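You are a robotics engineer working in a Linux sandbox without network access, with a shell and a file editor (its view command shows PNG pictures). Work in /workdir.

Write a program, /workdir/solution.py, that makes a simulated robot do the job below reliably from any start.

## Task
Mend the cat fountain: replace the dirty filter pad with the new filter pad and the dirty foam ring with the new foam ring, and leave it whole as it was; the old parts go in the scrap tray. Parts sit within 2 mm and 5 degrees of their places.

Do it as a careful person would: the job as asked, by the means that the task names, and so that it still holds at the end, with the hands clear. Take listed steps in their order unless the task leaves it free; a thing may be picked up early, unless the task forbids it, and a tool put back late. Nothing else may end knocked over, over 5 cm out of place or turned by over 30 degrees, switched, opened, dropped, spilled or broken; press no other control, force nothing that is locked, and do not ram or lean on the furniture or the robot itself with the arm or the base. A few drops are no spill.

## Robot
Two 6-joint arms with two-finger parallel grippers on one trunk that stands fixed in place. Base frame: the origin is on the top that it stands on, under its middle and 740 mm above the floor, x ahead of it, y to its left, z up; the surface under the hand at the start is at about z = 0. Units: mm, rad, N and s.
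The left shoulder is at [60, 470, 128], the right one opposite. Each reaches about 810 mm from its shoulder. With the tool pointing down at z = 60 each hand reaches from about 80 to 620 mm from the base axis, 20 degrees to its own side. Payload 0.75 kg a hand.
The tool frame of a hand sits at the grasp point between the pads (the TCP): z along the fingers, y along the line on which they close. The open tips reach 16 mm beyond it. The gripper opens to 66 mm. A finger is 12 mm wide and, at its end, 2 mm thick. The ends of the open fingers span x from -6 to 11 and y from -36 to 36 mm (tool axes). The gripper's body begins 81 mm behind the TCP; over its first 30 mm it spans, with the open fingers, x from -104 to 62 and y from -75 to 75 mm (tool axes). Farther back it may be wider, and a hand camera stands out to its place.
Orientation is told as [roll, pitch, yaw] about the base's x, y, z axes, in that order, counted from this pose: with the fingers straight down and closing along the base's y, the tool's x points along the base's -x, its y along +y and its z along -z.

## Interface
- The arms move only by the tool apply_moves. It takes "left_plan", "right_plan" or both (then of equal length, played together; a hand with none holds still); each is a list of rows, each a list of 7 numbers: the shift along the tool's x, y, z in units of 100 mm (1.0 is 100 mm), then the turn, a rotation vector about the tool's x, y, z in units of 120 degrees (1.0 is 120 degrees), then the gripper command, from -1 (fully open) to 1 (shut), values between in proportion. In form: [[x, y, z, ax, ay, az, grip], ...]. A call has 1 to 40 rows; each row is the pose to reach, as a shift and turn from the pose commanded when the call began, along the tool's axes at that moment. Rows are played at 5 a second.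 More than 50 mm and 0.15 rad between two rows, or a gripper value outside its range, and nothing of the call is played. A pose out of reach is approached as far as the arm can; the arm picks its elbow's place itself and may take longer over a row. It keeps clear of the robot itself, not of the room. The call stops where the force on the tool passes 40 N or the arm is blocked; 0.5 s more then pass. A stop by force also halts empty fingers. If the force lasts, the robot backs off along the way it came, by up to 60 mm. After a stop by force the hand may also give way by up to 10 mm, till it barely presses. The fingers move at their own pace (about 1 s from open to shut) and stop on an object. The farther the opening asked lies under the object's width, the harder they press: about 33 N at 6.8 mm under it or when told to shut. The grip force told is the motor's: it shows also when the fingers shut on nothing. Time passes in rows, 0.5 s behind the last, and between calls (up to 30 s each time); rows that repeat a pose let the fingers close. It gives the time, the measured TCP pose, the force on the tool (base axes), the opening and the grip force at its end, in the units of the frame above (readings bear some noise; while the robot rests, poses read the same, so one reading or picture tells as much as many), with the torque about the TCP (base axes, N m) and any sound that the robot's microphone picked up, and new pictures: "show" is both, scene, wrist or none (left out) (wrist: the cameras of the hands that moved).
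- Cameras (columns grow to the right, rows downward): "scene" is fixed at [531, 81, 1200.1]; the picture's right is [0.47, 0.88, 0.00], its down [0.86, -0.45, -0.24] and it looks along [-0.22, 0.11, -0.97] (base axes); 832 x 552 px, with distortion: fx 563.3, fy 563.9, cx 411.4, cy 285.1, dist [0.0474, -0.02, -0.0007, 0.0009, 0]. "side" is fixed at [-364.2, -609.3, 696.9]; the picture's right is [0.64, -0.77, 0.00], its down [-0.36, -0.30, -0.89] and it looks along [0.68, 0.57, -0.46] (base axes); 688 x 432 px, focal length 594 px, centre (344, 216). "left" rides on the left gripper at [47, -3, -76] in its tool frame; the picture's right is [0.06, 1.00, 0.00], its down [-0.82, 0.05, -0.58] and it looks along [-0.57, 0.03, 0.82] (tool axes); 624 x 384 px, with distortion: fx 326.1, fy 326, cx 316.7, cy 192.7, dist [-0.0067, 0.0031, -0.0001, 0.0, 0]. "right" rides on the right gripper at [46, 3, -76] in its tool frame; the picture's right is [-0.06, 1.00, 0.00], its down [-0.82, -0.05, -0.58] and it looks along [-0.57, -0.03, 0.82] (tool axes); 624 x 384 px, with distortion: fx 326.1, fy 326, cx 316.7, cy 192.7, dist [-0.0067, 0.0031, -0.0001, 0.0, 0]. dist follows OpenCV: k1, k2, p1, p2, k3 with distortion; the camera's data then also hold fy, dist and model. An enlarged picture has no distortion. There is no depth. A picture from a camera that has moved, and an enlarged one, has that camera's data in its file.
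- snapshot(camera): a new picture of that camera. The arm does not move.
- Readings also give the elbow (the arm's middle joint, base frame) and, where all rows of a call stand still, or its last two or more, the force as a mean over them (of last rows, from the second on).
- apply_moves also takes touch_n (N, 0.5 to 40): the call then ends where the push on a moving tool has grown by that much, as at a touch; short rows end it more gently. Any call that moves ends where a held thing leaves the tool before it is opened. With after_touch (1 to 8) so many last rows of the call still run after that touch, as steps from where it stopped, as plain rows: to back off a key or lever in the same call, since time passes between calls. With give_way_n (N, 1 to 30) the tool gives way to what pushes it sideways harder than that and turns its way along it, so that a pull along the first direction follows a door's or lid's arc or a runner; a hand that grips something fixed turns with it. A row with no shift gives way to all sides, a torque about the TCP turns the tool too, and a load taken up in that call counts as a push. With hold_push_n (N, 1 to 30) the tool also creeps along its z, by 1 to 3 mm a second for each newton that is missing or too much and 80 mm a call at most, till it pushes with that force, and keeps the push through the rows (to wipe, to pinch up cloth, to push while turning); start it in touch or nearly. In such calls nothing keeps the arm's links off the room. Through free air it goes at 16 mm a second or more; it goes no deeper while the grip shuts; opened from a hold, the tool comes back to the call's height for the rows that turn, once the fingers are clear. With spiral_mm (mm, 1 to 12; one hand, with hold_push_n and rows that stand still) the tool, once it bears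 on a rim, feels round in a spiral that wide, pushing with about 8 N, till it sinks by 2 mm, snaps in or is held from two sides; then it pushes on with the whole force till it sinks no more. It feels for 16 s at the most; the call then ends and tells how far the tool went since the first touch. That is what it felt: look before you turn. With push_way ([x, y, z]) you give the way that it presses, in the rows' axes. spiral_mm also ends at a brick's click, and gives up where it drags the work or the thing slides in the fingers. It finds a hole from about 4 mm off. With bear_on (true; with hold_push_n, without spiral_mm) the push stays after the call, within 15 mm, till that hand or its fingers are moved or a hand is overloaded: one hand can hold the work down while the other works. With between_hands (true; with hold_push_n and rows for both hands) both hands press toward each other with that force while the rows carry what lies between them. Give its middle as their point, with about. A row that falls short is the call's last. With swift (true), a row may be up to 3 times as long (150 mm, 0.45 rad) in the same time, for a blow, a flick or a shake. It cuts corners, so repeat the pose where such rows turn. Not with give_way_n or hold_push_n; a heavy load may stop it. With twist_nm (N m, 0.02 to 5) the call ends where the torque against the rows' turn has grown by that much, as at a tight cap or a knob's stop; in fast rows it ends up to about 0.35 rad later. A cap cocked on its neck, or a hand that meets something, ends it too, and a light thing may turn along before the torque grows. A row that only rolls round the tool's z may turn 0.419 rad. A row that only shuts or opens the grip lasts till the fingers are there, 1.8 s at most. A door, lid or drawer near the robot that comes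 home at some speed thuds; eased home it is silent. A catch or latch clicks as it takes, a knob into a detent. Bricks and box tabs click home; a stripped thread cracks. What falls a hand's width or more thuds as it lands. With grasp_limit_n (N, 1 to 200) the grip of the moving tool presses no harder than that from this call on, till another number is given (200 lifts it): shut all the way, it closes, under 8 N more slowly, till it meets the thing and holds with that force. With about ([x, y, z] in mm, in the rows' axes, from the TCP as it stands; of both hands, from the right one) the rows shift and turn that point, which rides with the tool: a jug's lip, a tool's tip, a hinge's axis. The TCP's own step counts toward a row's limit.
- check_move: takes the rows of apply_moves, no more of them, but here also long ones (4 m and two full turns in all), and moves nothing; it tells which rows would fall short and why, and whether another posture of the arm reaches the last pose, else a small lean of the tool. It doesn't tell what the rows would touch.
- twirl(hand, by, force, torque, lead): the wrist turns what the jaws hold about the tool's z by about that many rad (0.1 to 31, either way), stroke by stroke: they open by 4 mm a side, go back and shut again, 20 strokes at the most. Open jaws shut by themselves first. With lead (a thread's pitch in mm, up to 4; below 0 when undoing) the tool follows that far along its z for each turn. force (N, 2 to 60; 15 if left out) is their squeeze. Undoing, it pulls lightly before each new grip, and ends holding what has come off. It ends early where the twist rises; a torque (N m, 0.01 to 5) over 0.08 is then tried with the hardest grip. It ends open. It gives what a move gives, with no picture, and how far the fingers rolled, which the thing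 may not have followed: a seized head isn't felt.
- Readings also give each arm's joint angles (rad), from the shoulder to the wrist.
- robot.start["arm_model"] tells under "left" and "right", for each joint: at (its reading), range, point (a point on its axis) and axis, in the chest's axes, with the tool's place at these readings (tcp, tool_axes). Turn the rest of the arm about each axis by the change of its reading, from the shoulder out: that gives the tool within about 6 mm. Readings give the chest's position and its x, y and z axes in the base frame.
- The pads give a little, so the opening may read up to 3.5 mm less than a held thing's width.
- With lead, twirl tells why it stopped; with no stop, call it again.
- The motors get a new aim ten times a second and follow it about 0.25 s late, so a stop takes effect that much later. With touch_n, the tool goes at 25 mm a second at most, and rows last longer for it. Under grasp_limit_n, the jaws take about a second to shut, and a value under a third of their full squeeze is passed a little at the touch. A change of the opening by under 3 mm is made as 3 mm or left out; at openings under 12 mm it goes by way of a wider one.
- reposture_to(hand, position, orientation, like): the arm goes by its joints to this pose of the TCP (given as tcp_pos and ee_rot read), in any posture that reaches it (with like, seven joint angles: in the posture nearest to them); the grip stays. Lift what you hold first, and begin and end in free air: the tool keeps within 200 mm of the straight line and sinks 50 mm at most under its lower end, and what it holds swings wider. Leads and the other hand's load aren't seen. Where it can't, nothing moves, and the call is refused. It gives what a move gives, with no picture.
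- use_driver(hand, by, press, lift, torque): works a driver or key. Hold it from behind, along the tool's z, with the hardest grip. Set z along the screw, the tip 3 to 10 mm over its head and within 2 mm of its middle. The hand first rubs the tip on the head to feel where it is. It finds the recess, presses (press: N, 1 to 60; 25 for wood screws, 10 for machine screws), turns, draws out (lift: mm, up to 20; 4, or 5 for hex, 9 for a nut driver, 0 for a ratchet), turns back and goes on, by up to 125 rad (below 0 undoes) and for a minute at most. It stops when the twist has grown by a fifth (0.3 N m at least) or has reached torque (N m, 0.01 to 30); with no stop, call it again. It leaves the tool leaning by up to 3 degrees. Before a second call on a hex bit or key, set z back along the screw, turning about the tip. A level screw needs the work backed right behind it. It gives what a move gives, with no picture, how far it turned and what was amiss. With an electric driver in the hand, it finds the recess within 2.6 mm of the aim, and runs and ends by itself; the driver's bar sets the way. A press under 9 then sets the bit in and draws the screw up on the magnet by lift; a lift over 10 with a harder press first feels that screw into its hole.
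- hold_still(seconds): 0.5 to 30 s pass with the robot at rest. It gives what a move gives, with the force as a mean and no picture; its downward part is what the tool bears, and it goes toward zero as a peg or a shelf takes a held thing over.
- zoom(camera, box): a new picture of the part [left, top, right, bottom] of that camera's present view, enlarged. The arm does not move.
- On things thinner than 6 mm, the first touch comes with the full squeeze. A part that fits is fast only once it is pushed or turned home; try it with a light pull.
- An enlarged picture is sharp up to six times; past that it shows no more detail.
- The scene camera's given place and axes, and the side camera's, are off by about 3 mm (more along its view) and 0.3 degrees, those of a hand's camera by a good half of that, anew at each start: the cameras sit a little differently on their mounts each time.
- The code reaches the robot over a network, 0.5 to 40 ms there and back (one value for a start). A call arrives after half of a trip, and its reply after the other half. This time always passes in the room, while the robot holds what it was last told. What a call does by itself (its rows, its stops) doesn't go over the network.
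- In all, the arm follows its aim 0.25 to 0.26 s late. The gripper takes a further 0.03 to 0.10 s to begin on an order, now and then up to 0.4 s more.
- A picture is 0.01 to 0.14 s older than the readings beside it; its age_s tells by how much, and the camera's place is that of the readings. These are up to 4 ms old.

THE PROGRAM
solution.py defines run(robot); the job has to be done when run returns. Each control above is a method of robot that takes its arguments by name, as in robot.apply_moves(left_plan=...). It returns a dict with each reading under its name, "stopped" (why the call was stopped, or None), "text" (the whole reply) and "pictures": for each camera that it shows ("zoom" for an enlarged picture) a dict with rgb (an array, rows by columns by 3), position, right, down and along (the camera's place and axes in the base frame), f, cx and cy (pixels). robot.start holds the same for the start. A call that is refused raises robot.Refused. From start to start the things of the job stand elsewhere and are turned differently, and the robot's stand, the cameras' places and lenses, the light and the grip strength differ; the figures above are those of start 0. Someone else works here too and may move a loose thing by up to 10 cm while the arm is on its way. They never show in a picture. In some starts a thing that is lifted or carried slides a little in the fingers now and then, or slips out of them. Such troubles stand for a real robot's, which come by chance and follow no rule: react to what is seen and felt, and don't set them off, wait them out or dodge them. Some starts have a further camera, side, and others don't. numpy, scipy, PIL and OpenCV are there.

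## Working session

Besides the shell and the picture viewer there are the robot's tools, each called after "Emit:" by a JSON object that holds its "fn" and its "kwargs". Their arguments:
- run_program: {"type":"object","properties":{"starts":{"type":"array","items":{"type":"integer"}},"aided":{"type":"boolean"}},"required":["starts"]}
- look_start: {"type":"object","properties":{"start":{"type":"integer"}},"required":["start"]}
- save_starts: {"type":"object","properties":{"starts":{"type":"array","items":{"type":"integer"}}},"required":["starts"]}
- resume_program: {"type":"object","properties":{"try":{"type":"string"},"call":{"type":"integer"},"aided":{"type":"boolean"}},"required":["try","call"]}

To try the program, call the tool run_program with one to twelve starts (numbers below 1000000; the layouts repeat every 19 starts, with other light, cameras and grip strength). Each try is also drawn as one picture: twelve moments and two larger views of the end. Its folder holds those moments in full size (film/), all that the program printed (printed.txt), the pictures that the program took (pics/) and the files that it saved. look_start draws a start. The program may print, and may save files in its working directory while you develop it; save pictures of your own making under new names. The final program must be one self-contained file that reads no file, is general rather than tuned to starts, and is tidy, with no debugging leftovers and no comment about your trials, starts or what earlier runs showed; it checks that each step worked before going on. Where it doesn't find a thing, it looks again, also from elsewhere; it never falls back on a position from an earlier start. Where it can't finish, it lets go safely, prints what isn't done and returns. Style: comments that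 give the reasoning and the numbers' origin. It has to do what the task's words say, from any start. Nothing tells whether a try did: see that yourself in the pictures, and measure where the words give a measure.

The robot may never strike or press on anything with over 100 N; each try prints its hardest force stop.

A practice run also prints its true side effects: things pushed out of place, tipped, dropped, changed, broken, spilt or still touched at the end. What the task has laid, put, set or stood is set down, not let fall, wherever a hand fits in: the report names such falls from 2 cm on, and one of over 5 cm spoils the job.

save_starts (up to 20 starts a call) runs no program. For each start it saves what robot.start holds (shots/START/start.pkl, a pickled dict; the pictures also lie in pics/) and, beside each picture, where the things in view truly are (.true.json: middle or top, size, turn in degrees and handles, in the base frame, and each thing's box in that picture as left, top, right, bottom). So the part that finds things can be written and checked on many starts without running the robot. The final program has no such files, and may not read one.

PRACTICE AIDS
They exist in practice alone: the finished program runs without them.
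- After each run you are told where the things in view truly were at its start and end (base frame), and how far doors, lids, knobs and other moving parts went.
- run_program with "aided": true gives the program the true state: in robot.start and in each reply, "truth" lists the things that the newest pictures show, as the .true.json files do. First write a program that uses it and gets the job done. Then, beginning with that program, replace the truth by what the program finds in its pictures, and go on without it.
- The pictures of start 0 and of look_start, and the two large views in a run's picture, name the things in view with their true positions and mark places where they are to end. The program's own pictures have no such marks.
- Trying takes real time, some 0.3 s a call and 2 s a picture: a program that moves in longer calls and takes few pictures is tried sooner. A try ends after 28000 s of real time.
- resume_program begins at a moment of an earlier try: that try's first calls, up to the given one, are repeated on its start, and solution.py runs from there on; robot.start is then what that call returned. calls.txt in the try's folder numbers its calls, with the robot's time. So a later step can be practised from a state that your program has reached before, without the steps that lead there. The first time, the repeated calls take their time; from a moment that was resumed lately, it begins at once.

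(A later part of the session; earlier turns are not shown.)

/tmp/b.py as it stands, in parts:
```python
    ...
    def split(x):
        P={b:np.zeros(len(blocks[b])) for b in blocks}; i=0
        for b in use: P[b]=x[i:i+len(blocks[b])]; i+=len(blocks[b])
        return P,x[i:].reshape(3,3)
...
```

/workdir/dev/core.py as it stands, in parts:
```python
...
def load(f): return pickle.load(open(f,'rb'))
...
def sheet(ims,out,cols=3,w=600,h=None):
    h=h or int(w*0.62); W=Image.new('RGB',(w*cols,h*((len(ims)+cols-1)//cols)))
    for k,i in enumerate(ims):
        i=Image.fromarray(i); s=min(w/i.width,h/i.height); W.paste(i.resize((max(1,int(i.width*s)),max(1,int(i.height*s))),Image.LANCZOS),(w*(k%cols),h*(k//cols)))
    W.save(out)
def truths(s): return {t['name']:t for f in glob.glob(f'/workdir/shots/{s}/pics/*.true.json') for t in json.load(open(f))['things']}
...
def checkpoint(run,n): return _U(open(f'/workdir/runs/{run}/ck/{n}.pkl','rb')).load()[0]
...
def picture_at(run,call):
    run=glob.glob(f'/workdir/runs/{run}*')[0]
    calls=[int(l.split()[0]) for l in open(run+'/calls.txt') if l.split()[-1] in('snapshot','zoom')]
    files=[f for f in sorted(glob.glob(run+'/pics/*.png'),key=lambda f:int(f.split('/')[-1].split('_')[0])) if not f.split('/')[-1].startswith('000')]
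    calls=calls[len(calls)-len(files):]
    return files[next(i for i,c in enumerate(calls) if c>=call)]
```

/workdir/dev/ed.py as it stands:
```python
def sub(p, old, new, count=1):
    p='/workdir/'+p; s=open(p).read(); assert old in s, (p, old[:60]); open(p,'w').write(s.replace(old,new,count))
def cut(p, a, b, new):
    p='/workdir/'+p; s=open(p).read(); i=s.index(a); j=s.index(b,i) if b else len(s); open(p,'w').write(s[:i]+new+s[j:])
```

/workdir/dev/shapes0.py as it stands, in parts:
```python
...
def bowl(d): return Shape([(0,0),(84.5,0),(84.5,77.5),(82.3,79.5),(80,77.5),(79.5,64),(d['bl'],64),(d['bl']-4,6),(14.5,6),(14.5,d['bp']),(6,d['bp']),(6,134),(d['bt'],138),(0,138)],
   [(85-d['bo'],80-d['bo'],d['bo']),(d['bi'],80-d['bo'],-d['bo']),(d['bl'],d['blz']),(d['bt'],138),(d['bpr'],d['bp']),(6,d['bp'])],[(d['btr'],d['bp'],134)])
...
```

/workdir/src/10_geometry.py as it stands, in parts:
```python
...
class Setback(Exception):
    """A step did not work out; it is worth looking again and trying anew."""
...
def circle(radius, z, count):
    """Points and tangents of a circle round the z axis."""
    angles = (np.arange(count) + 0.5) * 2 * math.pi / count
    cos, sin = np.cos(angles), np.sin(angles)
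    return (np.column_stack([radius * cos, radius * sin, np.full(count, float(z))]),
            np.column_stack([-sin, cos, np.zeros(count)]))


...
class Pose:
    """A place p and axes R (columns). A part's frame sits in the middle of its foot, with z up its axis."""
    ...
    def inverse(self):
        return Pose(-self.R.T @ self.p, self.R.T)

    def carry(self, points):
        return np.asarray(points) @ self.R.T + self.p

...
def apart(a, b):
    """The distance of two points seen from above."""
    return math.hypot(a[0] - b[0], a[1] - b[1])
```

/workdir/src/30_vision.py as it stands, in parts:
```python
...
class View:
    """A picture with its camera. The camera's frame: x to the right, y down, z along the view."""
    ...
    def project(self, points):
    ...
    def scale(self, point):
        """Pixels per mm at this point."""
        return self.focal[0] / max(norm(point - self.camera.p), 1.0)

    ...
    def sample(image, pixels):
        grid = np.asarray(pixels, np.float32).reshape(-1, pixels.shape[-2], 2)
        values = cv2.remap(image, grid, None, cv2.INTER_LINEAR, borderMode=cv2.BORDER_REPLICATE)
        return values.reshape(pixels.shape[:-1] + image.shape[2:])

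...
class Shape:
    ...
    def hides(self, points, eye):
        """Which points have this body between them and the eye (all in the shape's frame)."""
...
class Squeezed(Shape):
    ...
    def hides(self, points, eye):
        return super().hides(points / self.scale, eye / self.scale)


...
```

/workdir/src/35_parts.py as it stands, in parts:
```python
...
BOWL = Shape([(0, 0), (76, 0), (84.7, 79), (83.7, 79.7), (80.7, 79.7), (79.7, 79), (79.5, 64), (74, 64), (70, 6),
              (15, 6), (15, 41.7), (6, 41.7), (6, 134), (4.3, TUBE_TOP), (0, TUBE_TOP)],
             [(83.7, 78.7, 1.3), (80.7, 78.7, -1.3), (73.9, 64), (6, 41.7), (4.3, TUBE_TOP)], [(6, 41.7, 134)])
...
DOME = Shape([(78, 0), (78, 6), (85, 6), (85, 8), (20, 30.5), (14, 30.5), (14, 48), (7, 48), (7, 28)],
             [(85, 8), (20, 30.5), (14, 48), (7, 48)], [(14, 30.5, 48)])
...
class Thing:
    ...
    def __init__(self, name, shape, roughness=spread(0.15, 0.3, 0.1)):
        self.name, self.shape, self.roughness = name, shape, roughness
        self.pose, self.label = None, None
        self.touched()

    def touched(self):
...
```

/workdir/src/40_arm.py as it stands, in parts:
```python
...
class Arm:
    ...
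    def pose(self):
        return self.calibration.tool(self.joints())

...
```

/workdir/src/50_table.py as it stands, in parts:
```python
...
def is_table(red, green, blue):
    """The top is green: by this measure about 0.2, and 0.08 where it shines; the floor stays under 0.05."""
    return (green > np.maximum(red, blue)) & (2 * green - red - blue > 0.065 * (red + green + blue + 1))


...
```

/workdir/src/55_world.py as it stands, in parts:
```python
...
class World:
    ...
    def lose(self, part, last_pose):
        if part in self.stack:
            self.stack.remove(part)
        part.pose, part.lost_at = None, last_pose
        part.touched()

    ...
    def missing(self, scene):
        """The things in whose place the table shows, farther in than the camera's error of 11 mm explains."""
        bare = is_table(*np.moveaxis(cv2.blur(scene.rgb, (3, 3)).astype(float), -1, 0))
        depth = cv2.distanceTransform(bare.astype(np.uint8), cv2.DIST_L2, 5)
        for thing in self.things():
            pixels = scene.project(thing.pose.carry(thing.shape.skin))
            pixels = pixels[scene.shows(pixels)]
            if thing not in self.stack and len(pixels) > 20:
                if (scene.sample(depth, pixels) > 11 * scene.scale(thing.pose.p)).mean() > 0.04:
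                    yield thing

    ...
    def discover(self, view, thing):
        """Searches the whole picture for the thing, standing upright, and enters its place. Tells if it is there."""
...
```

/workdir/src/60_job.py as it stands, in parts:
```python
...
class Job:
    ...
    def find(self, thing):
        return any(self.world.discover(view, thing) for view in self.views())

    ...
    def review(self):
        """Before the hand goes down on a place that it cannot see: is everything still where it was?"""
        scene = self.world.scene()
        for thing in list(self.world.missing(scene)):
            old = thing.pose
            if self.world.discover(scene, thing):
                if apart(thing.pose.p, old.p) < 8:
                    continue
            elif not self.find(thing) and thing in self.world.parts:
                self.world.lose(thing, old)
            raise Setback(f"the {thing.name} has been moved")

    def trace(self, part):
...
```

```bash
cd /workdir && cat src/10_geometry.py src/30_vision.py
```

```text
import contextlib
import itertools
import math

import cv2
import numpy as np
from scipy.spatial.transform import Rotation

DEG = math.pi / 180
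UP = np.array([0.0, 0.0, 1.0])
TOOL_DOWN = np.diag([-1.0, 1.0, -1.0])      # the tool's axes at roll = pitch = yaw = 0


class Setback(Exception):
    """A step did not work out; it is worth looking again and trying anew."""


class NoWay(Setback):
    """The arm cannot get to any of the poses in question."""


class DeadEnd(Exception):
    """The job cannot go on."""


# ---------------------------------------------------------------- geometry

def turn(vector):
    return cv2.Rodrigues(np.asarray(vector, float))[0]


def turn_vector(matrix):
    return Rotation.from_matrix(matrix).as_rotvec()


def turn_about(axis, angle):
    """The turn about x, y or z (0, 1, 2); an array of angles gives an array of turns."""
    matrix = np.zeros(np.shape(angle) + (3, 3))
    a, b = (axis + 1) % 3, (axis + 2) % 3
    matrix[..., axis, axis] = 1
    matrix[..., a, a] = matrix[..., b, b] = np.cos(angle)
    matrix[..., b, a] = np.sin(angle)
    matrix[..., a, b] = -np.sin(angle)
    return matrix


def turn_x(angle):
    return turn_about(0, angle)


def turn_y(angle):
    return turn_about(1, angle)


def turn_z(angle):
    return turn_about(2, angle)


def turn_between(a, b):
    """The smallest turn that takes the unit vector a to b."""
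    axis = np.cross(a, b)
    size = norm(axis)
    if size < 1e-9:
        return np.eye(3) if a @ b > 0 else turn_x(math.pi)
    return turn(axis / size * math.atan2(size, a @ b))


def norm(vector):
    return float(np.linalg.norm(vector))


def wrap(angle, period=2 * math.pi):
    return (angle + period / 2) % period - period / 2


def heading(angle):
    return np.array([math.cos(angle), math.sin(angle), 0.0])


def circle(radius, z, count):
    """Points and tangents of a circle round the z axis."""
    angles = (np.arange(count) + 0.5) * 2 * math.pi / count
    cos, sin = np.cos(angles), np.sin(angles)
    return (np.column_stack([radius * cos, radius * sin, np.full(count, float(z))]),
            np.column_stack([-sin, cos, np.zeros(count)]))


def segment(a, b, count):
    """Points and tangents of the straight edge from a to b."""
    a, b = np.array(a, float), np.array(b, float)
    return a + np.outer((np.arange(count) + 0.5) / count, b - a), np.tile((b - a) / norm(b - a), (count, 1))


def joined(edges):
    return tuple(np.concatenate(column) for column in zip(*edges))


def repeated(edge, times):
    """An edge and its copies, evenly spread round the z axis."""
    turns = turn_z(np.arange(times) * 2 * math.pi / times)
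    return joined([(edge[0] @ R.T, edge[1] @ R.T) for R in turns])


class Pose:
    """A place p and axes R (columns). A part's frame sits in the middle of its foot, with z up its axis."""

    def __init__(self, p=(0, 0, 0), R=None):
        self.p = np.array(p, float)
        self.R = np.eye(3) if R is None else np.array(R, float)

    def __mul__(self, other):
        return Pose(self.p + self.R @ other.p, self.R @ other.R)

    def inverse(self):
        return Pose(-self.R.T @ self.p, self.R.T)

    def carry(self, points):
        return np.asarray(points) @ self.R.T + self.p

    def moved(self, shift):
        return Pose(self.p + shift, self.R)

    def raised(self, height):
        return Pose(self.p + height * UP, self.R)

    def spun(self, angle):
        return Pose(self.p, self.R @ turn_z(angle))

    def at(self, height):
        """The point of the z axis at this height."""
        return self.p + height * self.R[:, 2]

    @property
    def tilt(self):
        return math.acos(np.clip(self.R[2, 2], -1, 1))

    @property
    def yaw(self):
        level = turn_between(self.R[:, 2], UP) @ self.R
        return math.atan2(level[1, 0], level[0, 0])


def standing(xy, z=0.0, yaw=0.0):
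    return Pose([xy[0], xy[1], z], turn_z(yaw))


def between(a, b, t):
    return Pose(a.p + t * (b.p - a.p), turn(t * turn_vector(b.R @ a.R.T)) @ a.R)


def way_length(a, b):
    """From one pose to another; a radian of turn counts as 250 mm."""
    return max(norm(b.p - a.p), 250 * norm(turn_vector(b.R @ a.R.T)))


def apart(a, b):
    """The distance of two points seen from above."""
    return math.hypot(a[0] - b[0], a[1] - b[1])


# ---------------------------------------------------------------- pictures

EDGE_FLOOR = 1.2        # the least step in tone per pixel that counts as an edge; grain stays below it


class View:
    """A picture with its camera. The camera's frame: x to the right, y down, z along the view."""

    def __init__(self, picture):
        self.rgb = np.ascontiguousarray(picture["rgb"], dtype=np.uint8)
        self.height, self.width = self.rgb.shape[:2]
        axes = np.column_stack([picture["right"], picture["down"], picture["along"]])
        self.camera = Pose(picture["position"], Rotation.from_matrix(axes).as_matrix())
        self.focal = np.array([picture["f"], picture.get("fy") or picture["f"]], float)
        self.centre = np.array([picture["cx"], picture["cy"]], float) - 0.5     # arrays count from pixel middles
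        dist = picture.get("dist")
        self.dist = np.zeros(5) if dist is None else np.array(dist, float)
        self.hidden = np.zeros((self.height, self.width), np.uint8)     # where the fingers are
        self.joints = None                                              # a hand's picture: the arm's angles
        # The square root evens out the contrast between dim and bright pictures and patches.
        tone = np.sqrt(self.rgb.astype(np.float32) + 8)
        self.tone = cv2.GaussianBlur(tone * (100 / tone.mean()), (0, 0), 0.8)
        self._edge_maps = None

    def project(self, points):
        local = (np.asarray(points, float) - self.camera.p) @ self.camera.R
        depth = np.maximum(local[..., 2], 1.0)
        x, y = np.clip(local[..., 0] / depth, -1.5, 1.5), np.clip(local[..., 1] / depth, -1.5, 1.5)
        k1, k2, p1, p2, k3 = self.dist
        rr = x * x + y * y
        gain = 1 + rr * (k1 + rr * (k2 + rr * k3))
        bent = np.stack([x * gain + 2 * p1 * x * y + p2 * (rr + 2 * x * x),
                         y * gain + p1 * (rr + 2 * y * y) + 2 * p2 * x * y], -1)
        return self.centre + self.focal * bent

    def ray(self, pixel):
        """The unit vector through this pixel."""
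        bent = ((np.asarray(pixel, float) - self.centre) / self.focal).reshape(1, 1, 2)
        way = self.camera.R @ np.append(cv2.undistortPoints(bent, np.eye(3), self.dist), 1)
        return way / norm(way)

    def on_level(self, pixel, z):
        """Where the ray through this pixel meets the level z."""
        ray = self.ray(pixel)
        return self.camera.p + ray * (z - self.camera.p[2]) / min(ray[2], -0.05)

    def scale(self, point):
        """Pixels per mm at this point."""
        return self.focal[0] / max(norm(point - self.camera.p), 1.0)

    def shows(self, pixels, margin=2):
        u, v = pixels[..., 0], pixels[..., 1]
        inside = (u > margin) & (u < self.width - 1 - margin) & (v > margin) & (v < self.height - 1 - margin)
        column = np.clip(u, 0, self.width - 1).astype(int)
        row = np.clip(v, 0, self.height - 1).astype(int)
        return inside & (self.hidden[row, column] == 0)

    @staticmethod
    def sample(image, pixels):
        grid = np.asarray(pixels, np.float32).reshape(-1, pixels.shape[-2], 2)
        values = cv2.remap(image, grid, None, cv2.INTER_LINEAR, borderMode=cv2.BORDER_REPLICATE)
        return values.reshape(pixels.shape[:-1] + image.shape[2:])

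    def edge_maps(self):
        """For 8 directions: near 1 beside an edge that runs across it, near 0 on a plain surface."""
        if self._edge_maps is None:
            dx = cv2.Sobel(self.tone, cv2.CV_32F, 1, 0, scale=1 / 8)
            dy = cv2.Sobel(self.tone, cv2.CV_32F, 0, 1, scale=1 / 8)
            xx, xy, yy = (dx * dx).sum(2), (dx * dy).sum(2), (dy * dy).sum(2)
            power = xx + yy
            knee = max(6 * float(np.median(power)), 2.0)        # most of a picture is plain: the median is grain
            maps = []
            for angle in np.arange(8) * math.pi / 4:
                aligned = ((xx - yy) * math.cos(angle) + 2 * xy * math.sin(angle)) / (power + 1e-6)
                strength = np.maximum(aligned, 0) ** 2 * power / (power + knee)
                strength[self.hidden > 0] = 0
                maps.append(cv2.GaussianBlur(strength.astype(np.float32), (0, 0), 1.2))
            self._edge_maps = np.stack(maps)
        return self._edge_maps


class Shape:
    """A turned body. outline: its section as (radius, height) corners. circles: the edges that show well, as
    (radius, height), or as (radius, height, rounding) for the outer (+) or inner (-) contour of a rounded lip.
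    walls: (radius, from, to) of cylinders whose flanks show. marks: further edges as (points, tangents), which
    come round again after a turn by period."""

    def __init__(self, outline=(), circles=(), walls=(), marks=None, period=None):
        self.outline = list(outline)
        self.faces = list(zip(self.outline, self.outline[1:] + self.outline[:1]))
        self.circles, self.walls, self.marks, self.period = list(circles), list(walls), marks, period
        self.radius = max((r for r, _ in outline), default=0)
        self.height = max((z for _, z in outline), default=0)
        self.skin = np.concatenate([np.zeros((0, 3))] + [         # points all over it, 4 mm apart
            circle(r, z, math.ceil(r * math.pi / 2) + 1)[0] for a, b in self.faces
            for r, z in np.linspace(a, b, math.ceil(math.dist(a, b) / 4), endpoint=False)])

    def edges(self, eye):
        """Points and tangents of the edges as seen from eye (all in the shape's frame)."""
        edges = [] if self.marks is None else [self.marks]
        for radius, z, *rounding in self.circles:
            points, tangents = circle(radius, z, int(np.clip(3 * radius, 24, 150)))
            if rounding:
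                across = np.cross(tangents, eye - points)
                points += rounding[0] * across / np.linalg.norm(across, axis=1, keepdims=True)
            edges.append((points, tangents))
        aside = math.hypot(eye[0], eye[1])
        for radius, low, high in self.walls:
            if aside > 1.5 * radius:
                for side in (1, -1):
                    flank = (radius + 0.02) * heading(math.atan2(eye[1], eye[0]) + side * math.acos(radius / aside))
                    edges.append(segment(flank + low * UP, flank + high * UP, int((high - low) / 2)))
        return joined(edges)

    def hides(self, points, eye):
        """Which points have this body between them and the eye (all in the shape's frame)."""
        way = eye - points
        way = way / np.linalg.norm(way, axis=1, keepdims=True)
        hidden = np.zeros(len(points), bool)
        pp, pw, ww = [(a[:, :2] * b[:, :2]).sum(1) for a, b in ((points, points), (points, way), (way, way))]
        with np.errstate(all="ignore"):
            for (r0, z0), (r1, z1) in self.faces:       # t > 0.8 mm: an edge is not hidden by its own faces
                if z0 == z1:
                    t = (z0 - points[:, 2]) / way[:, 2]
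                    radius = np.sqrt(pp + 2 * t * pw + t * t * ww)
                    hidden |= (t > 0.8) & (radius > min(r0, r1)) & (radius < max(r0, r1))
                elif r0 or r1:
                    slope = (r1 - r0) / (z1 - z0)
                    radius, growth = r0 + slope * (points[:, 2] - z0), slope * way[:, 2]
                    a, b, c = ww - growth ** 2, pw - radius * growth, pp - radius ** 2
                    root = np.sqrt(b * b - a * c)
                    for t in ((-b - root) / a, (-b + root) / a):
                        z = points[:, 2] + t * way[:, 2]
                        hidden |= (t > 0.8) & (z > min(z0, z1)) & (z < max(z0, z1))
        return hidden


class Squeezed(Shape):
    """A soft body, pressed along its y axis to this part of its width."""

    def __init__(self, shape, part):
        super().__init__(shape.outline, shape.circles, shape.walls)
        self.scale = np.array([1, part, 1])

    def edges(self, eye):
        points, tangents = super().edges(eye / self.scale)
        return points * self.scale, tangents * self.scale

    def hides(self, points, eye):
        return super().hides(points / self.scale, eye / self.scale)


class Sighting:
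    """A fitted pose. count: how many edge points were found; share: their part of those in view. weight: the
    inverse covariance of (shift, turn) about the pose, in base axes."""

    def __init__(self, pose, share=0.0, count=0, weight=None):
        self.pose, self.share, self.count, self.weight = pose, share, count, weight

    @property
    def merit(self):
        return self.share ** 2 * self.count


class Model:
    """What is looked for: a rigid group of (shape, pose in the group), and the (shape, pose) that may hide it."""

    def __init__(self, bodies, others=()):
        self.bodies, self.others = list(bodies), list(others)
        self.period = max(shape.period or 0 for shape, _ in self.bodies)
        self.middle = float(np.mean([place.p[2] + shape.height / 2 for shape, place in self.bodies]))

    def visible_edges(self, view, pose):
        edges = []
        for shape, place in self.bodies:
            points, tangents = shape.edges((pose * place).inverse().carry(view.camera.p))
            edges.append((place.carry(points), tangents @ place.R.T))
        points, tangents = joined(edges)
        keep = view.shows(view.project(pose.carry(points)))
        for shape, place in [(shape, pose * place) for shape, place in self.bodies] + self.others:
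            back = place.inverse()
            keep[keep] = ~shape.hides(back.carry(pose.carry(points[keep])), back.carry(view.camera.p))
        return points[keep], tangents[keep]


def pixels_and_normals(view, pose, points, tangents):
    pixels = view.project(pose.carry(points))
    along = view.project(pose.carry(points + 0.1 * tangents)) - pixels
    along /= np.linalg.norm(along, axis=-1, keepdims=True) + 1e-9
    return pixels, np.stack([along[..., 1], -along[..., 0]], -1)


def edge_score(view, pixels, normals):
    """How well the picture's edges lie along each set of pixels (the last but one axis), 0 to 1."""
    kind = np.round(np.arctan2(normals[..., 1], normals[..., 0]) / (math.pi / 8)).astype(int) % 8
    column = np.clip(np.round(pixels[..., 0]), 0, view.width - 1).astype(int)
    row = np.clip(np.round(pixels[..., 1]), 0, view.height - 1).astype(int)
    return view.edge_maps()[kind, row, column].mean(-1)


def edge_candidates(view, pixels, normals, reach):
    """Along each normal: the offsets of the picture's edges and their strengths (0 where there is none)."""
    steps = np.arange(-reach - 1, reach + 1.01, 0.5)
    line = pixels[:, None] + steps[None, :, None] * normals[:, None]
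    profile = view.sample(view.tone, line)
    slope = np.linalg.norm(profile[:, 2:] - profile[:, :-2], axis=2)
    before, middle, after = slope[:, :-2], slope[:, 1:-1], slope[:, 2:]
    offsets = steps[2:-2] + 0.25 * np.clip((before - after) / (before - 2 * middle + after - 1e-6), -1, 1)
    peak = (middle > before) & (middle >= after) & (middle > EDGE_FLOOR) & view.shows(line[:, 2:-2], 1)
    return offsets, np.where(peak, middle, 0)


def spread(across, height, tilt, yaw=10):
    """How far off a guess may be: standard deviations in mm and degrees."""
    return np.array([across, across, height, tilt * DEG, tilt * DEG, yaw * DEG])


def fit(view, model, guess, doubt, blur=4.0):
    """Pulls the model's edges onto the picture's, from a guess that is up to blur pixels off."""
    pose, prior = guess, np.diag(1 / doubt ** 2)
    widths = [blur]
    while widths[-1] > 0.8:
        widths.append(max(widths[-1] * 0.6, 0.8))
    for width in widths + [0.8]:
        points, tangents = model.visible_edges(view, pose)
        if len(points) < 20:
            return Sighting(guess)
        start, normals = pixels_and_normals(view, pose, points, tangents)
        offsets, strengths = edge_candidates(view, start, normals, math.ceil(2.5 * width) + 1)
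        rows = np.arange(len(points))
        for _ in range(4):
            world = pose.carry(points)
            pixels = view.project(world)
            gaps = offsets - ((pixels - start) * normals).sum(1)[:, None]
            best = (np.sqrt(strengths) * np.exp(-0.5 * (gaps / width) ** 2)).argmax(1)
            gap, strength = gaps[rows, best], strengths[rows, best]
            # The errors of neighbouring points go together, so each counts as if it were 2 pixels wide.
            trust = strength / (strength + 2 * EDGE_FLOOR) / (1 + (gap / width) ** 2) ** 2 / 2 ** 2
            slide = np.column_stack([((view.project(world + 0.01 * axis) - pixels) * normals).sum(1) / 0.01
                                     for axis in np.eye(3)])
            jacobian = np.hstack([slide, np.cross(world - pose.p, slide)])
            weight = (jacobian.T * trust) @ jacobian
            away = np.r_[pose.p - guess.p, turn_vector(pose.R @ guess.R.T)]
            step = np.linalg.solve(weight + prior, (jacobian.T * trust) @ gap - prior @ away)
            pose = Pose(pose.p + step[:3], turn(step[3:]) @ pose.R)
    if not model.period:        # nothing shows a round body's turn
        pose = Pose(pose.p, turn_between(guess.R[:, 2], pose.R[:, 2]) @ guess.R)
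    found = (strength > 0) & (np.abs(gap) < 0.9)
    return Sighting(pose, float(found.mean()), int(found.sum()), weight)


def fused(sightings, guess, doubt):
    """The pose that agrees best with all these sightings of it."""
    weight, pull = np.diag(1 / doubt ** 2), np.zeros(6)
    for seen in sightings:
        weight = weight + seen.weight
        pull = pull + seen.weight @ np.r_[seen.pose.p - guess.p, turn_vector(seen.pose.R @ guess.R.T)]
    step = np.linalg.solve(weight, pull)
    return Pose(guess.p + step[:3], turn(step[3:]) @ guess.R)


def best_spin(view, model, pose):
    """The turn about the model's own axis at which its marks lie best on the picture's edges."""
    points, tangents = model.visible_edges(view, pose)
    if not model.period or len(points) < 20:
        return pose
    poses = [pose.spun(angle) for angle in np.linspace(-0.5, 0.5, 31) * model.period]
    return max(poses, key=lambda spun: edge_score(view, *pixels_and_normals(view, spun, points, tangents)))


def slid(view, model, pose, reach, keep):
    """Slides the model's image by up to reach mm. Gives the best few (score, ray to its middle)."""
    points, tangents = model.visible_edges(view, pose)
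    if len(points) < 20:
        return []
    thin = max(1, len(points) // 150)
    pixels, normals = pixels_and_normals(view, pose, points[::thin], tangents[::thin])
    middle = pose.at(model.middle)
    span = reach * view.scale(middle)
    line = np.linspace(-span, span, 2 * int(np.clip(span / 1.5, 1, 40)) + 1)
    shifts = np.stack(np.meshgrid(line, line), -1)
    scores = edge_score(view, pixels + shifts[:, :, None], normals).astype(np.float32)
    scores *= min(1, len(points) / 60)                  # a few points fit anywhere
    peaks = scores >= cv2.dilate(scores, np.ones((5, 5), np.uint8))
    best = sorted(zip(scores[peaks].tolist(), shifts[peaks].tolist()), reverse=True)[:keep]
    return [(score, view.ray(view.project(middle) + shift)) for score, shift in best]


def search(view, model, guess, doubt, reach, depths=(0,), spins=1, tries=3):
    """Looks within reach mm of the guess, at these depths along the view and so many turns about its axis."""
    toward = guess.at(model.middle) - view.camera.p
    distance, toward = norm(toward), toward / norm(toward)
    found = []
    for depth, spin in itertools.product(depths, np.arange(spins if model.period else 1) / spins):
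        pose = guess.moved(depth * toward).spun(wrap(spin, 1) * model.period)
        for score, ray in slid(view, model, pose, reach, tries):
            found.append((score, pose, ray, distance + depth))
    best = Sighting(guess)
    for _, pose, ray, distance in sorted(found, key=lambda item: -item[0])[:tries]:
        starts = [pose.moved((ray - toward) * distance)]
        if doubt[3] > 3 * DEG:                          # the image may as well be off because the camera is askew
            swing = turn_between(toward, ray)
            starts.append(Pose(view.camera.p + swing @ (pose.p - view.camera.p), swing @ pose.R))
        for start in starts:
            best = max(best, fit(view, model, start, doubt), key=lambda seen: seen.merit)
    # Edges that run side by side, like those of a rim, can hold a fit one edge off: shake it along the view.
    for nudge in (0, 0.03, -0.03, 0.06, -0.06):
        if best.count and (nudge == 0 or best.share < 0.9):
            pose = best.pose.moved(np.clip(nudge * distance, -doubt[2], doubt[2]) * toward)
            best = max(best, fit(view, model, best_spin(view, model, pose), doubt, 2.5), key=lambda seen: seen.merit)
    return best
```

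```bash
cd /workdir && dev/lg 025_start18 495 570 'along|SYNC' | head -60; cat dev/core.py
```

```text
498 = 0.00
499 set_fingers (0,) -> 23.2 gf12.7
499 lift left pump cage -0.53
500 check_grip left
501 search v088 [<[309.73 323.35 23.36] tilt0.4 yaw79.3> share0.88 n122] d [0.73 -0.22 -0.52]
501 = grip pinch[-1.25 0.02 0.08] axis[0.02 -0.18 -57.3] true[316. 316. 49.] foot24.0 tilt0 yaw-70.0
501 thread pump cage
504 review
505 discover v089 fountain
506 search v090 [<[205.04 202.77 -0.] tilt0.8 yaw-0.0> share0.51 n388] d [1.27 2.56 -0.]
507 search v091 [<[95.98 689.64 0.91] tilt0.1 yaw0.0> share0.17 n22] d [2.55 1.21 0.91]
508 search v092 [<[214.74 184.62 -0.35] tilt0.1 yaw0.0> share0.27 n203] d [-18.36 13.43 -0.35]
508 = False <[205.35 201.08 0.] tilt0.0 yaw47.7> true[212. 194. 69.] foot0.0 tilt0 yaw-102.0
508 find fountain
508 rest left
511 rest right
512 discover v093 fountain
513 search v094 [<[205.55 203.12 -3.4] tilt0.6 yaw0.0> share0.86 n652] d [1.78 2.9 -3.4]
513 = True <[205.55 203.12 0.] tilt0.0 yaw47.7> true[212. 194. 69.] foot0.0 tilt0 yaw-102.0
513 !! review Setback the fountain has been moved
513 !! thread Setback the fountain has been moved
513 !! install Setback the fountain has been moved
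515 recover
515 check_grip left
516 search v095 [<[234.45 646.43 267.56] tilt0.5 yaw154.4> share0.91 n124] d [-0.05 -0. 0.09]
516 = grip pinch[-1.18 0.01 -0.01] axis[0.06 -0.23 -57.3] true[241. 638. 294.] foot268.0 tilt1 yaw5.0
516 rise left
516 check_grip left
517 search v096 [<[234.45 646.39 267.57] tilt0.4 yaw154.4> share0.90 n123] d [-0.01 -0.04 0.01]
517 = grip pinch[-1.19 0.01 -0.03] axis[0. -0.2 -57.3] true[241. 638. 294.] foot268.0 tilt1 yaw5.0
517 rise right
517 install pump cage
517 park pump cage
517 fetch left pump cage
517 put_down left .
520 review
521 discover v097 fountain
522 search v098 [<[205.55 203.12 -3.42] tilt0.5 yaw0.0> share0.86 n652] d [1.78 2.91 -3.42]
522 = True <[205.55 203.12 0.] tilt0.0 yaw47.7> true[212. 194. 69.] foot0.0 tilt0 yaw-102.0
522 check_grip left
523 search v099 [<[348.51 129.14 55.61] tilt0.6 yaw59.4> share0.88 n121] d [-0.01 -0.03 -0.07]
523 = grip pinch[-1.21 0.04 0.04] axis[0.01 -0.13 -57.3] true[356. 122. 82.] foot56.0 tilt0 yaw-90.0
523 lower left <H[350.82 129. 53.04] lean0.1 yaw-50>
531 = 0.00
531 let_go left <[350. 130. 0.] tilt0.0 yaw59.7> 45
532 set_fingers (46.0,) -> 46.2 gf0.1
533 sight left pump cage
534 search v100 [<[350.2 129.98 -0.79] tilt0.2 yaw59.7> share0.92 n184] d [0.2 -0.02 -0.79]
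534 add True [<[350.2 129.98 -0.79] tilt0.2 yaw59.7> share0.92 n184] label50 cost66 n38 place[350.05 130.03]
534 = True <[350.05 130.03 0.] tilt0.0 yaw59.7> true[357. 123. 25.] foot0.0 tilt0 yaw-90.0
534 rest right
534 locate left fountain
538 sight left fountain 20 v101
538 search v101 [<[205.4 202.04 0.61] tilt0.3 yaw47.7> share0.82 n490] d [-0.15 -1.09 0.61]
538 add True [<[205.51 201.23 -0.11] tilt0.2 yaw47.7> share0.87 n378] label55 cost67 n39 place[205.34 201.32]
538 = True <[205.34 201.32 0.] tilt0.0 yaw47.7> true[212. 194. 69.] foot0.0 tilt0 yaw-102.0
538 fetch left pump cage .
538 take_over left pump cage
538 rest right
538 pick left pump cage .
import pickle,glob,json,sys,time
from PIL import Image
for f in sorted(glob.glob('/workdir/src/*.py')): exec(compile(open(f).read(),f,'exec'))
np.set_printoptions(precision=2,suppress=True,linewidth=170)
def load(f): return pickle.load(open(f,'rb'))
def overlay(view,model,pose,k=1,img=None,crop=False):
    v=cv2.resize(view.rgb,None,fx=k,fy=k,interpolation=cv2.INTER_CUBIC) if img is None else img
    p,t=model.visible_edges(view,pose)
    if len(p)==0: return v
    px,n=pixels_and_normals(view,pose,p,t); o,s=edge_candidates(view,px,n,3)
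    good=((s>0)&(abs(o)<0.9)).any(1)
    for q,g in zip(px,good): cv2.circle(v,tuple(int(round(x)) for x in (q+0.5)*k-0.5),0 if k<2 else 1,(0,255,0) if g else (255,0,0),-1)
    if crop:
        a=np.maximum(px.min(0)*k-20,0).astype(int); b=(px.max(0)*k+20).astype(int); v=v[a[1]:b[1],a[0]:b[0]]
    return v
def sheet(ims,out,cols=3,w=600,h=None):
    h=h or int(w*0.62); W=Image.new('RGB',(w*cols,h*((len(ims)+cols-1)//cols)))
    for k,i in enumerate(ims):
        i=Image.fromarray(i); s=min(w/i.width,h/i.height); W.paste(i.resize((max(1,int(i.width*s)),max(1,int(i.height*s))),Image.LANCZOS),(w*(k%cols),h*(k//cols)))
    W.save(out)
def truths(s): return {t['name']:t for f in glob.glob(f'/workdir/shots/{s}/pics/*.true.json') for t in json.load(open(f))['things']}
def searches(run):
    out=[]
    with open(f'/workdir/runs/{run}/searches.pkl','rb') as f:
        while True:
            try: out.append(pickle.load(f))
            except EOFError: return out
def revive(run,r):
    rgb=cv2.imread(f"/workdir/runs/{run}/v/{r['tag']}.png")[...,::-1]
    p,R=r['cam']; v=View(dict(rgb=rgb,position=p,right=R[:,0],down=R[:,1],along=R[:,2],f=r['focal'][0],fy=r['focal'][1],cx=r['centre'][0]+.5,cy=r['centre'][1]+.5,dist=r['dist']))
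    v.hidden=cv2.imdecode(r['hidden'],0); v.joints=r['joints']
    m=Model([(Shape(**s),Pose(*p)) for s,p in r['bodies']],[(Shape(**s),Pose(*p)) for s,p in r['others']])
    return v,m
def show(run,tags,out='/tmp/m.png',cols=3,w=620,k=2,crop=False,which=-1):
    S=searches(run); ims=[]
    for t in tags:
        r=[r for r in S if r['tag']==t][which]; v,m=revive(run,r); ims.append(overlay(v,m,Pose(*r['pose']),k,crop=crop))
    sheet(ims,out,cols,w)
class _U(pickle.Unpickler):
    def persistent_load(self,k): return None if k=='robot' else globals()[k]
def checkpoint(run,n): return _U(open(f'/workdir/runs/{run}/ck/{n}.pkl','rb')).load()[0]
def mapimg(job,margin=0,k=3):
    h=job.world.heights(margin); t=job.table
    img=cv2.applyColorMap(np.clip(h,0,255).astype(np.uint8),cv2.COLORMAP_JET)[...,::-1].copy()
    img[(h==0)&t.bare]=(40,90,40); img[(h==0)&~t.bare]=(90,90,90)
    return cv2.resize(img,None,fx=k,fy=k,interpolation=cv2.INTER_NEAREST)
def mappx(job,p,k=3):
    i=(np.asarray(p)[:2]-job.table.CORNER)/5+0.5; return (int(i[1]*k),int(i[0]*k))
def stream(path):
    out=[]
    with open(path,'rb') as f:
        while True:
            try: out.append(pickle.load(f))
            except EOFError: return out
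def joints(run,a=0,b=9999):
    for r in stream(f'/workdir/runs/{run}/joints.pkl'):
        if a<=r['call']<=b:
            f=lambda x:' '.join(f'{v/DEG:5.2f}' for v in x)
            print(r['call'],'go',' '.join(f'{v/DEG:6.1f}' for v in r['want']-r['q0']),'| aim-q',f(r['aim']-r['q']),'| err',f(r['q']-r['want']))
def picture_at(run,call):
    run=glob.glob(f'/workdir/runs/{run}*')[0]
    calls=[int(l.split()[0]) for l in open(run+'/calls.txt') if l.split()[-1] in('snapshot','zoom')]
    files=[f for f in sorted(glob.glob(run+'/pics/*.png'),key=lambda f:int(f.split('/')[-1].split('_')[0])) if not f.split('/')[-1].startswith('000')]
    calls=calls[len(calls)-len(files):]
    return files[next(i for i,c in enumerate(calls) if c>=call)]
```

```bash
cd /workdir && cat > /tmp/a.py <<'E'
exec(open('/workdir/dev/core.py').read())
run='025_start18'
import os
print(sorted(int(f[:-4]) for f in os.listdir(f'/workdir/runs/{run}/ck')))
job=checkpoint(run,501); w=job.world
st=load('/workdir/shots/18/start.pkl') if os.path.exists('/workdir/shots/18/start.pkl') else None
ims=[]
for call in (504,520):
    f=picture_at(run,call); print(f)
    rgb=cv2.imread(f)[...,::-1].copy()
    j=json.load(open(f.replace('.png','.json'))) if os.path.exists(f.replace('.png','.json')) else None
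    pic=dict(st['pictures']['scene']); pic['rgb']=rgb
    scene=View(pic)
    bare = is_table(*np.moveaxis(cv2.blur(scene.rgb, (3, 3)).astype(float), -1, 0))
    depth = cv2.distanceTransform(bare.astype(np.uint8), cv2.DIST_L2, 5)
    px=scene.project(w.bowl.pose.carry(w.bowl.shape.skin))
    d=scene.sample(depth,px)>11*scene.scale(w.bowl.pose.p)
    print(d.mean())
    a=px.min(0).astype(int)-40; b=px.max(0).astype(int)+40
    ims.append(rgb[a[1]:b[1],a[0]:b[0]].copy())
    r=rgb.copy(); r[bare]=(255,0,255); ims.append(r[a[1]:b[1],a[0]:b[0]])
sheet(ims,'/tmp/m.png',4,400,400)
E
python3 /tmp/a.py
```

```text
[0, 61, 83, 100, 123, 140, 175, 233, 250, 285, 303, 337, 355, 397, 414, 443, 481, 501, 517, 557, 573, 620, 637, 682, 699, 741, 757, 797, 811, 856, 870, 917, 932, 973, 987, 1029, 1042, 1063]
/workdir/runs/025_start18/pics/552_scene.png
0.09386902567883032
/workdir/runs/025_start18/pics/568_scene.png
0.14522668632510136
```

View /tmp/m.png

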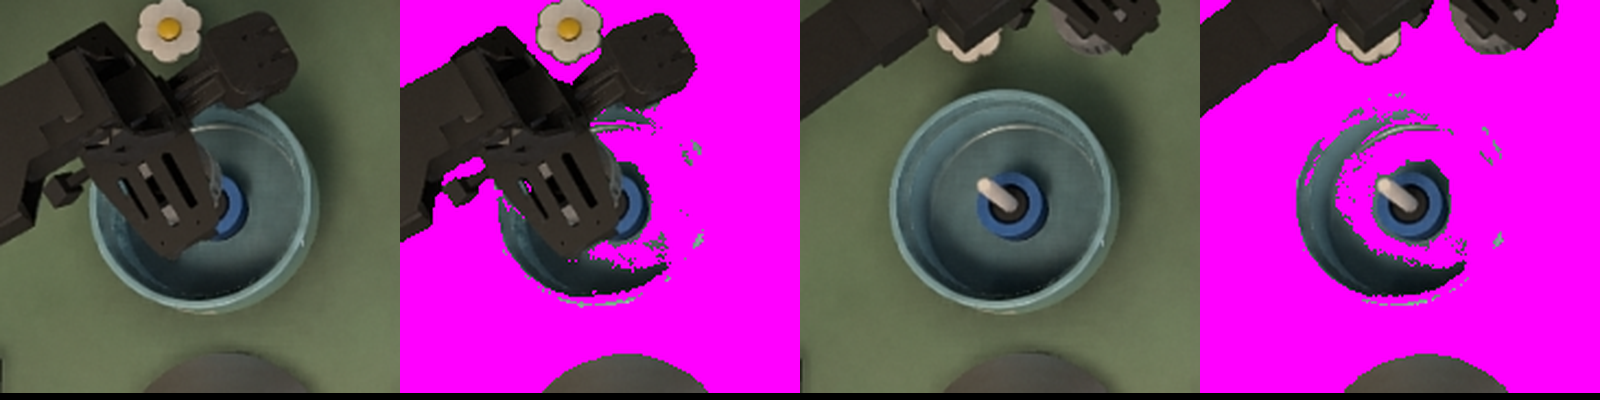

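```bash
cd /workdir && ls shots && cat > /tmp/a.py <<'E'
exec(open('/workdir/dev/core.py').read())
ims=[]
for s in sorted(int(x.split('/')[-1]) for x in glob.glob('/workdir/shots/*')):
    st=load(f'/workdir/shots/{s}/start.pkl'); v=View(st['pictures']['scene']); T=truths(s)
    r,g,b=np.moveaxis(cv2.blur(v.rgb,(3,3)).astype(float),-1,0)
    bare=is_table(r,g,b)
    k=((b-r)/(r+g+b+1))
    c=np.array(T['cat fountain bowl'].get('centre')); 
    pts=np.concatenate([circle(76+8.7*z/79,z,200)[0] for z in np.arange(15,65,5)])+[c[0],c[1],0]
    pose=Pose([c[0],c[1],0]); eye=pose.inverse().carry(v.camera.p)
    loc=pts-pose.p; vis=~(BOWL.hides(loc,eye))&~DOME.hides(loc-[0,0,74],eye)
    px=v.project(pts[vis]); kk=v.sample(k,px) if vis.sum()>5 else [0]; bb=v.sample(bare.astype(np.uint8),px) if vis.sum()>5 else [0]
    print(s,'table',np.percentile(k[bare],[0.5,5,50,95,99.5]),'bowl',np.percentile(kk,[5,50,95]),round(np.mean(bb),2),vis.sum())
E
python3 /tmp/a.py
```

```text
0
1
10
11
12
13
14
15
16
17
18
2
3
4
5
6
7
8
9
0 table [0.   0.02 0.03 0.03 0.05] bowl [0.07 0.09 0.1 ] 0.55 564
1 table [-0.02 -0.01  0.01  0.05  0.06] bowl [0.02 0.04 0.08] 0.54 501
2 table [-0.02 -0.01 -0.    0.02  0.02] bowl [0. 0. 0.] 0.0 0
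3 table [-0.02 -0.02  0.    0.04  0.06] bowl [0.06 0.09 0.11] 0.4 364
4 table [-0.03 -0.02 -0.01 -0.    0.02] bowl [0.02 0.04 0.04] 0.79 394
5 table [-0.05 -0.04 -0.03  0.01  0.03] bowl [-0.03 -0.    0.01] 0.84 290
6 table [-0.02 -0.    0.    0.01  0.04] bowl [0.02 0.06 0.08] 1.0 559
7 table [-0.04 -0.03 -0.02  0.    0.02] bowl [-0.05  0.03  0.04] 0.14 330
8 table [-0.04 -0.03 -0.01  0.03  0.04] bowl [0.05 0.06 0.07] 1.0 320
9 table [0.   0.   0.01 0.04 0.05] bowl [0. 0. 0.] 0.0 0
10 table [-0.07 -0.05 -0.04  0.    0.01] bowl [-0.01  0.    0.03] 0.4 481
11 table [-0.05 -0.04 -0.02  0.02  0.04] bowl [-0.    0.11  0.14] 0.29 830
12 table [-0.03 -0.01 -0.    0.03  0.05] bowl [0.01 0.04 0.05] 0.69 451
13 table [-0.05 -0.04 -0.03  0.    0.03] bowl [0. 0. 0.] 0.0 0
14 table [0.   0.01 0.02 0.04 0.05] bowl [0.02 0.03 0.03] 0.0 35
15 table [0.   0.01 0.03 0.06 0.07] bowl [0.05 0.1  0.12] 0.13 628
16 table [-0.04 -0.03 -0.02  0.    0.01] bowl [0. 0. 0.] 0.0 0
17 table [-0.06 -0.05 -0.03  0.01  0.03] bowl [-0.02  0.04  0.08] 0.27 689
18 table [-0.09 -0.08 -0.06 -0.02  0.03] bowl [-0.03 -0.01  0.01] 0.72 463
```

```bash
cd /workdir && for d in runs/01[89]* runs/02[45]*; do awk -v d=$(basename $d) '/ (thread|put_down|check_tray) /{ctx=$4" "$5" "$6" "$7} / review/{r=$1} /discover/{ if ($1-r<3 && r>0) {w=$0; getline; print d, ctx, "|", w, $0}}' $d/log.txt | sed -E 's/ +/ /g; s/ [0-9]+ [0-9.]+ [0-9]+s//g' | cut -c1-190; done | head -60
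```

```text
018_start4 put_down left . | discover v063 steel dome search v064 [<[494.55 548.76 0.35] tilt0.2 yaw1.1> share0.87 n243] d [0.54 0.74 0.35]
025_start17 thread new foam ring | discover v077 pump cage search v078 [<[198.29 324.03 -0.17] tilt0.0 yaw0.0> share0.94 n243] d [-0.23 0.41 -0.17]
025_start18 put_down left . | discover v056 fountain search v057 [<[204.84 201.69 0.35] tilt0.3 yaw0.0> share0.91 n729] d [1.08 1.47 0.35]
025_start18 put_down left . | discover v064 fountain search v065 [<[205.24 202.34 -2.91] tilt0.3 yaw0.0> share0.89 n673] d [ 1.47 2.12 -2.91]
025_start18 put_down left . 5 | discover v072 fountain search v073 [<[205.47 202.5 -3.01] tilt0.3 yaw0.0> share0.85 n490] d [ 1.66 1.42 -3.01]
025_start18 thread new foam ring | discover v080 fountain search v081 [<[204.99 201.91 0.68] tilt0.3 yaw-0.0> share0.61 n355] d [3.14 3.7 0.68]
025_start18 thread pump cage | discover v089 fountain search v090 [<[205.04 202.77 -0. ] tilt0.8 yaw-0.0> share0.51 n388] d [ 1.27 2.56 -0. ]
025_start18 put_down left . | discover v097 fountain search v098 [<[205.55 203.12 -3.42] tilt0.5 yaw0.0> share0.86 n652] d [ 1.78 2.91 -3.42]
025_start18 thread pump cage | discover v105 fountain search v106 [<[204.99 202.76 -0.03] tilt0.8 yaw0.0> share0.53 n398] d [ 1.22 2.54 -0.03]
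025_start18 put_down left . | discover v113 fountain search v114 [<[205.55 203.11 -3.38] tilt0.5 yaw-0.0> share0.86 n650] d [ 1.78 2.9 -3.38]
025_start18 thread pump cage | discover v121 fountain search v122 [<[205.41 203.31 -2.84] tilt0.8 yaw0.0> share0.54 n404] d [ 1.64 3.1 -2.84]
025_start18 put_down left . | discover v130 fountain search v131 [<[205.54 203.11 -3.35] tilt0.6 yaw-0.0> share0.86 n652] d [ 1.78 2.9 -3.35]
025_start18 thread pump cage | discover v138 fountain search v139 [<[204.58 202.33 2.63] tilt0.9 yaw0.0> share0.53 n399] d [0.81 2.11 2.63]
025_start18 put_down left . | discover v147 fountain search v148 [<[205.62 203.24 -3.83] tilt0.6 yaw-0.0> share0.87 n657] d [ 1.85 3.03 -3.83]
025_start18 thread pump cage | discover v155 fountain search v156 [<[205.06 202.8 -0.18] tilt0.8 yaw0.0> share0.54 n407] d [ 1.29 2.59 -0.18]
025_start18 put_down left . | discover v163 fountain search v164 [<[205.54 203.11 -3.37] tilt0.5 yaw0.0> share0.86 n649] d [ 1.77 2.89 -3.37]
025_start18 thread pump cage | discover v171 fountain search v172 [<[205.02 202.6 0.24] tilt0.7 yaw-0.0> share0.51 n386] d [1.25 2.38 0.24]
025_start18 put_down left . | discover v179 fountain search v180 [<[205.15 202.66 -0.95] tilt0.6 yaw-0.0> share0.86 n651] d [ 1.39 2.45 -0.95]
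025_start18 thread pump cage | discover v187 fountain search v188 [<[205.04 202.58 0.28] tilt0.7 yaw-0.0> share0.53 n400] d [1.27 2.36 0.28]
025_start18 put_down left . | discover v195 fountain search v196 [<[205.52 203.1 -3.3 ] tilt0.6 yaw0.0> share0.86 n645] d [ 1.75 2.89 -3.3 ]
025_start18 thread pump cage | discover v203 fountain search v204 [<[205.45 203.27 -2.76] tilt0.8 yaw0.0> share0.52 n391] d [ 1.68 3.05 -2.76]
025_start18 put_down left . | discover v212 fountain search v213 [<[205.55 203.11 -3.39] tilt0.5 yaw-0.0> share0.86 n648] d [ 1.78 2.89 -3.39]
025_start18 thread pump cage | discover v220 fountain search v221 [<[205.43 203.37 -3.03] tilt0.8 yaw0.0> share0.52 n396] d [ 1.67 3.15 -3.03]
025_start18 put_down left . | discover v228 fountain search v229 [<[205.56 203.13 -3.43] tilt0.6 yaw-0.0> share0.86 n650] d [ 1.79 2.92 -3.43]
025_start18 thread pump cage | discover v236 fountain search v237 [<[205.01 202.58 0.26] tilt0.7 yaw-0.0> share0.53 n403] d [1.24 2.37 0.26]
025_start18 put_down left . | discover v243 fountain search v244 [<[205.55 203.11 -3.39] tilt0.6 yaw-0.0> share0.87 n653] d [ 1.78 2.9 -3.39]
```

```bash
cd /workdir && cat > /tmp/e.py <<'E'
exec(open('/workdir/dev/ed.py').read())
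sub('src/60_job.py','''            old = thing.pose
            if self.world.discover(scene, thing):
                if apart(thing.pose.p, old.p) < 8:
                    continue
            elif not self.find(thing) and thing in self.world.parts:
                self.world.lose(thing, old)
            raise Setback(f"the {thing.name} has been moved")
''','''            old = thing.pose
            if self.world.discover(scene, thing) or self.find(thing):
                thing.blends_in = apart(thing.pose.p, old.p) < 8
            elif thing in self.world.parts:
                self.world.lose(thing, old)
            raise Setback(f"the {thing.name} does not show in its place")
''')
sub('src/55_world.py','''            if thing not in self.stack and len(pixels) > 20:''','''            if thing not in self.stack and not thing.blends_in and len(pixels) > 20:''')
sub('src/35_parts.py','''        self.pose, self.label = None, None
''','''        self.pose, self.label = None, None
        self.blends_in = False      # in this light it has passed for the table, as the pale bowl may
''')
E
python3 /tmp/e.py; dev/lg 025_start15 405 480 'along|SYNC|search|add' | head -80
```

```text
405 set_fingers (73.0,) -> 65.9 gf0.0
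408 sight left new foam ring
409 = True <[286.57 321.76 0.] tilt0.0 yaw0.0> true[283. 321. 13.] foot0.0 tilt0 yaw37.0
410 lower left <H[285.51 322.45 31.29] lean26.0 yaw-33> [0. 0. 1.]
417 = 0.00
418 STOPPED stopped in row 2 (left hand): the held thing left the tool; the commanded pose is now the measured one
418 set_fingers (46,) -> 40.9 gf1.8
418 lift left new foam ring -0.58
419 check_grip left
421 set_fingers (0,) -> 0.0 gf1.9
422 set_fingers (73.0,) -> 65.9 gf0.1
422 !! check_grip Setback the new foam ring has slipped out
422 !! lift Setback the new foam ring has slipped out
422 !! pick Setback the new foam ring has slipped out
422 !! fetch Setback the new foam ring has slipped out
422 !! install Setback the new foam ring has slipped out
424 recover
424 rise left
425 rise right
425 trace new foam ring
425 rest right
429 trace v077 new foam ring (0) 130
429 = True <[280.07 309.26 -0.21] tilt0.4 yaw-33.5> true[276. 309. 13.] foot0.0 tilt0 yaw70.0
429 locate left new foam ring
433 sight left new foam ring 20 v078
433 = True <[279.82 309.56 0.] tilt0.0 yaw-33.5> true[276. 309. 13.] foot0.0 tilt0 yaw70.0
433 install new foam ring
433 fetch left new foam ring .
433 take_over left new foam ring
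433 rest right
433 pick left new foam ring .
433 locate left new foam ring
437 sight left new foam ring 20 v079
437 = True <[279.87 309.48 0.] tilt0.0 yaw-33.5> true[276. 309. 13.] foot0.0 tilt0 yaw70.0
438 set_fingers (73.0,) -> 65.9 gf0.0
441 sight left new foam ring
442 = True <[279.88 309.38 0.] tilt0.0 yaw-33.5> true[276. 309. 13.] foot0.0 tilt0 yaw70.0
442 lower left <H[278.87 310.13 31.29] lean26.0 yaw-36> [0. 0. 1.]
449 = 0.00
450 STOPPED stopped in row 2 (left hand): the held thing left the tool; the commanded pose is now the measured one
450 set_fingers (46,) -> 46.4 gf0.2
450 lift left new foam ring -0.63
451 check_grip left
453 set_fingers (0,) -> 0.4 gf0.0
454 set_fingers (73.0,) -> 65.9 gf0.1
454 !! check_grip Setback the new foam ring has slipped out
454 !! lift Setback the new foam ring has slipped out
454 !! pick Setback the new foam ring has slipped out
454 !! fetch Setback the new foam ring has slipped out
454 !! install Setback the new foam ring has slipped out
456 recover
456 rise left
457 rise right
457 trace new foam ring
457 rest right
461 trace v082 new foam ring (0) 130
461 = True <[284.57 308.78 -0.06] tilt0.5 yaw-36.5> true[280. 308. 13.] foot0.0 tilt0 yaw71.0
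461 locate left new foam ring
465 sight left new foam ring 20 v083
465 = True <[284.39 308.58 0.] tilt0.0 yaw-36.5> true[280. 308. 13.] foot0.0 tilt0 yaw71.0
465 install new foam ring
465 fetch left new foam ring .
465 take_over left new foam ring
465 rest right
465 pick left new foam ring .
465 locate left new foam ring
469 sight left new foam ring 20 v084
469 = True <[284.44 308.71 0.] tilt0.0 yaw-36.5> true[280. 308. 13.] foot0.0 tilt0 yaw71.0
470 set_fingers (73.0,) -> 65.9 gf0.0
473 sight left new foam ring
474 = True <[284.42 308.7 0.] tilt0.0 yaw-36.5> true[280. 308. 13.] foot0.0 tilt0 yaw71.0
476 lower left <H[283.4 309.43 31.29] lean26.0 yaw-36> [0. 0. 1.]
```

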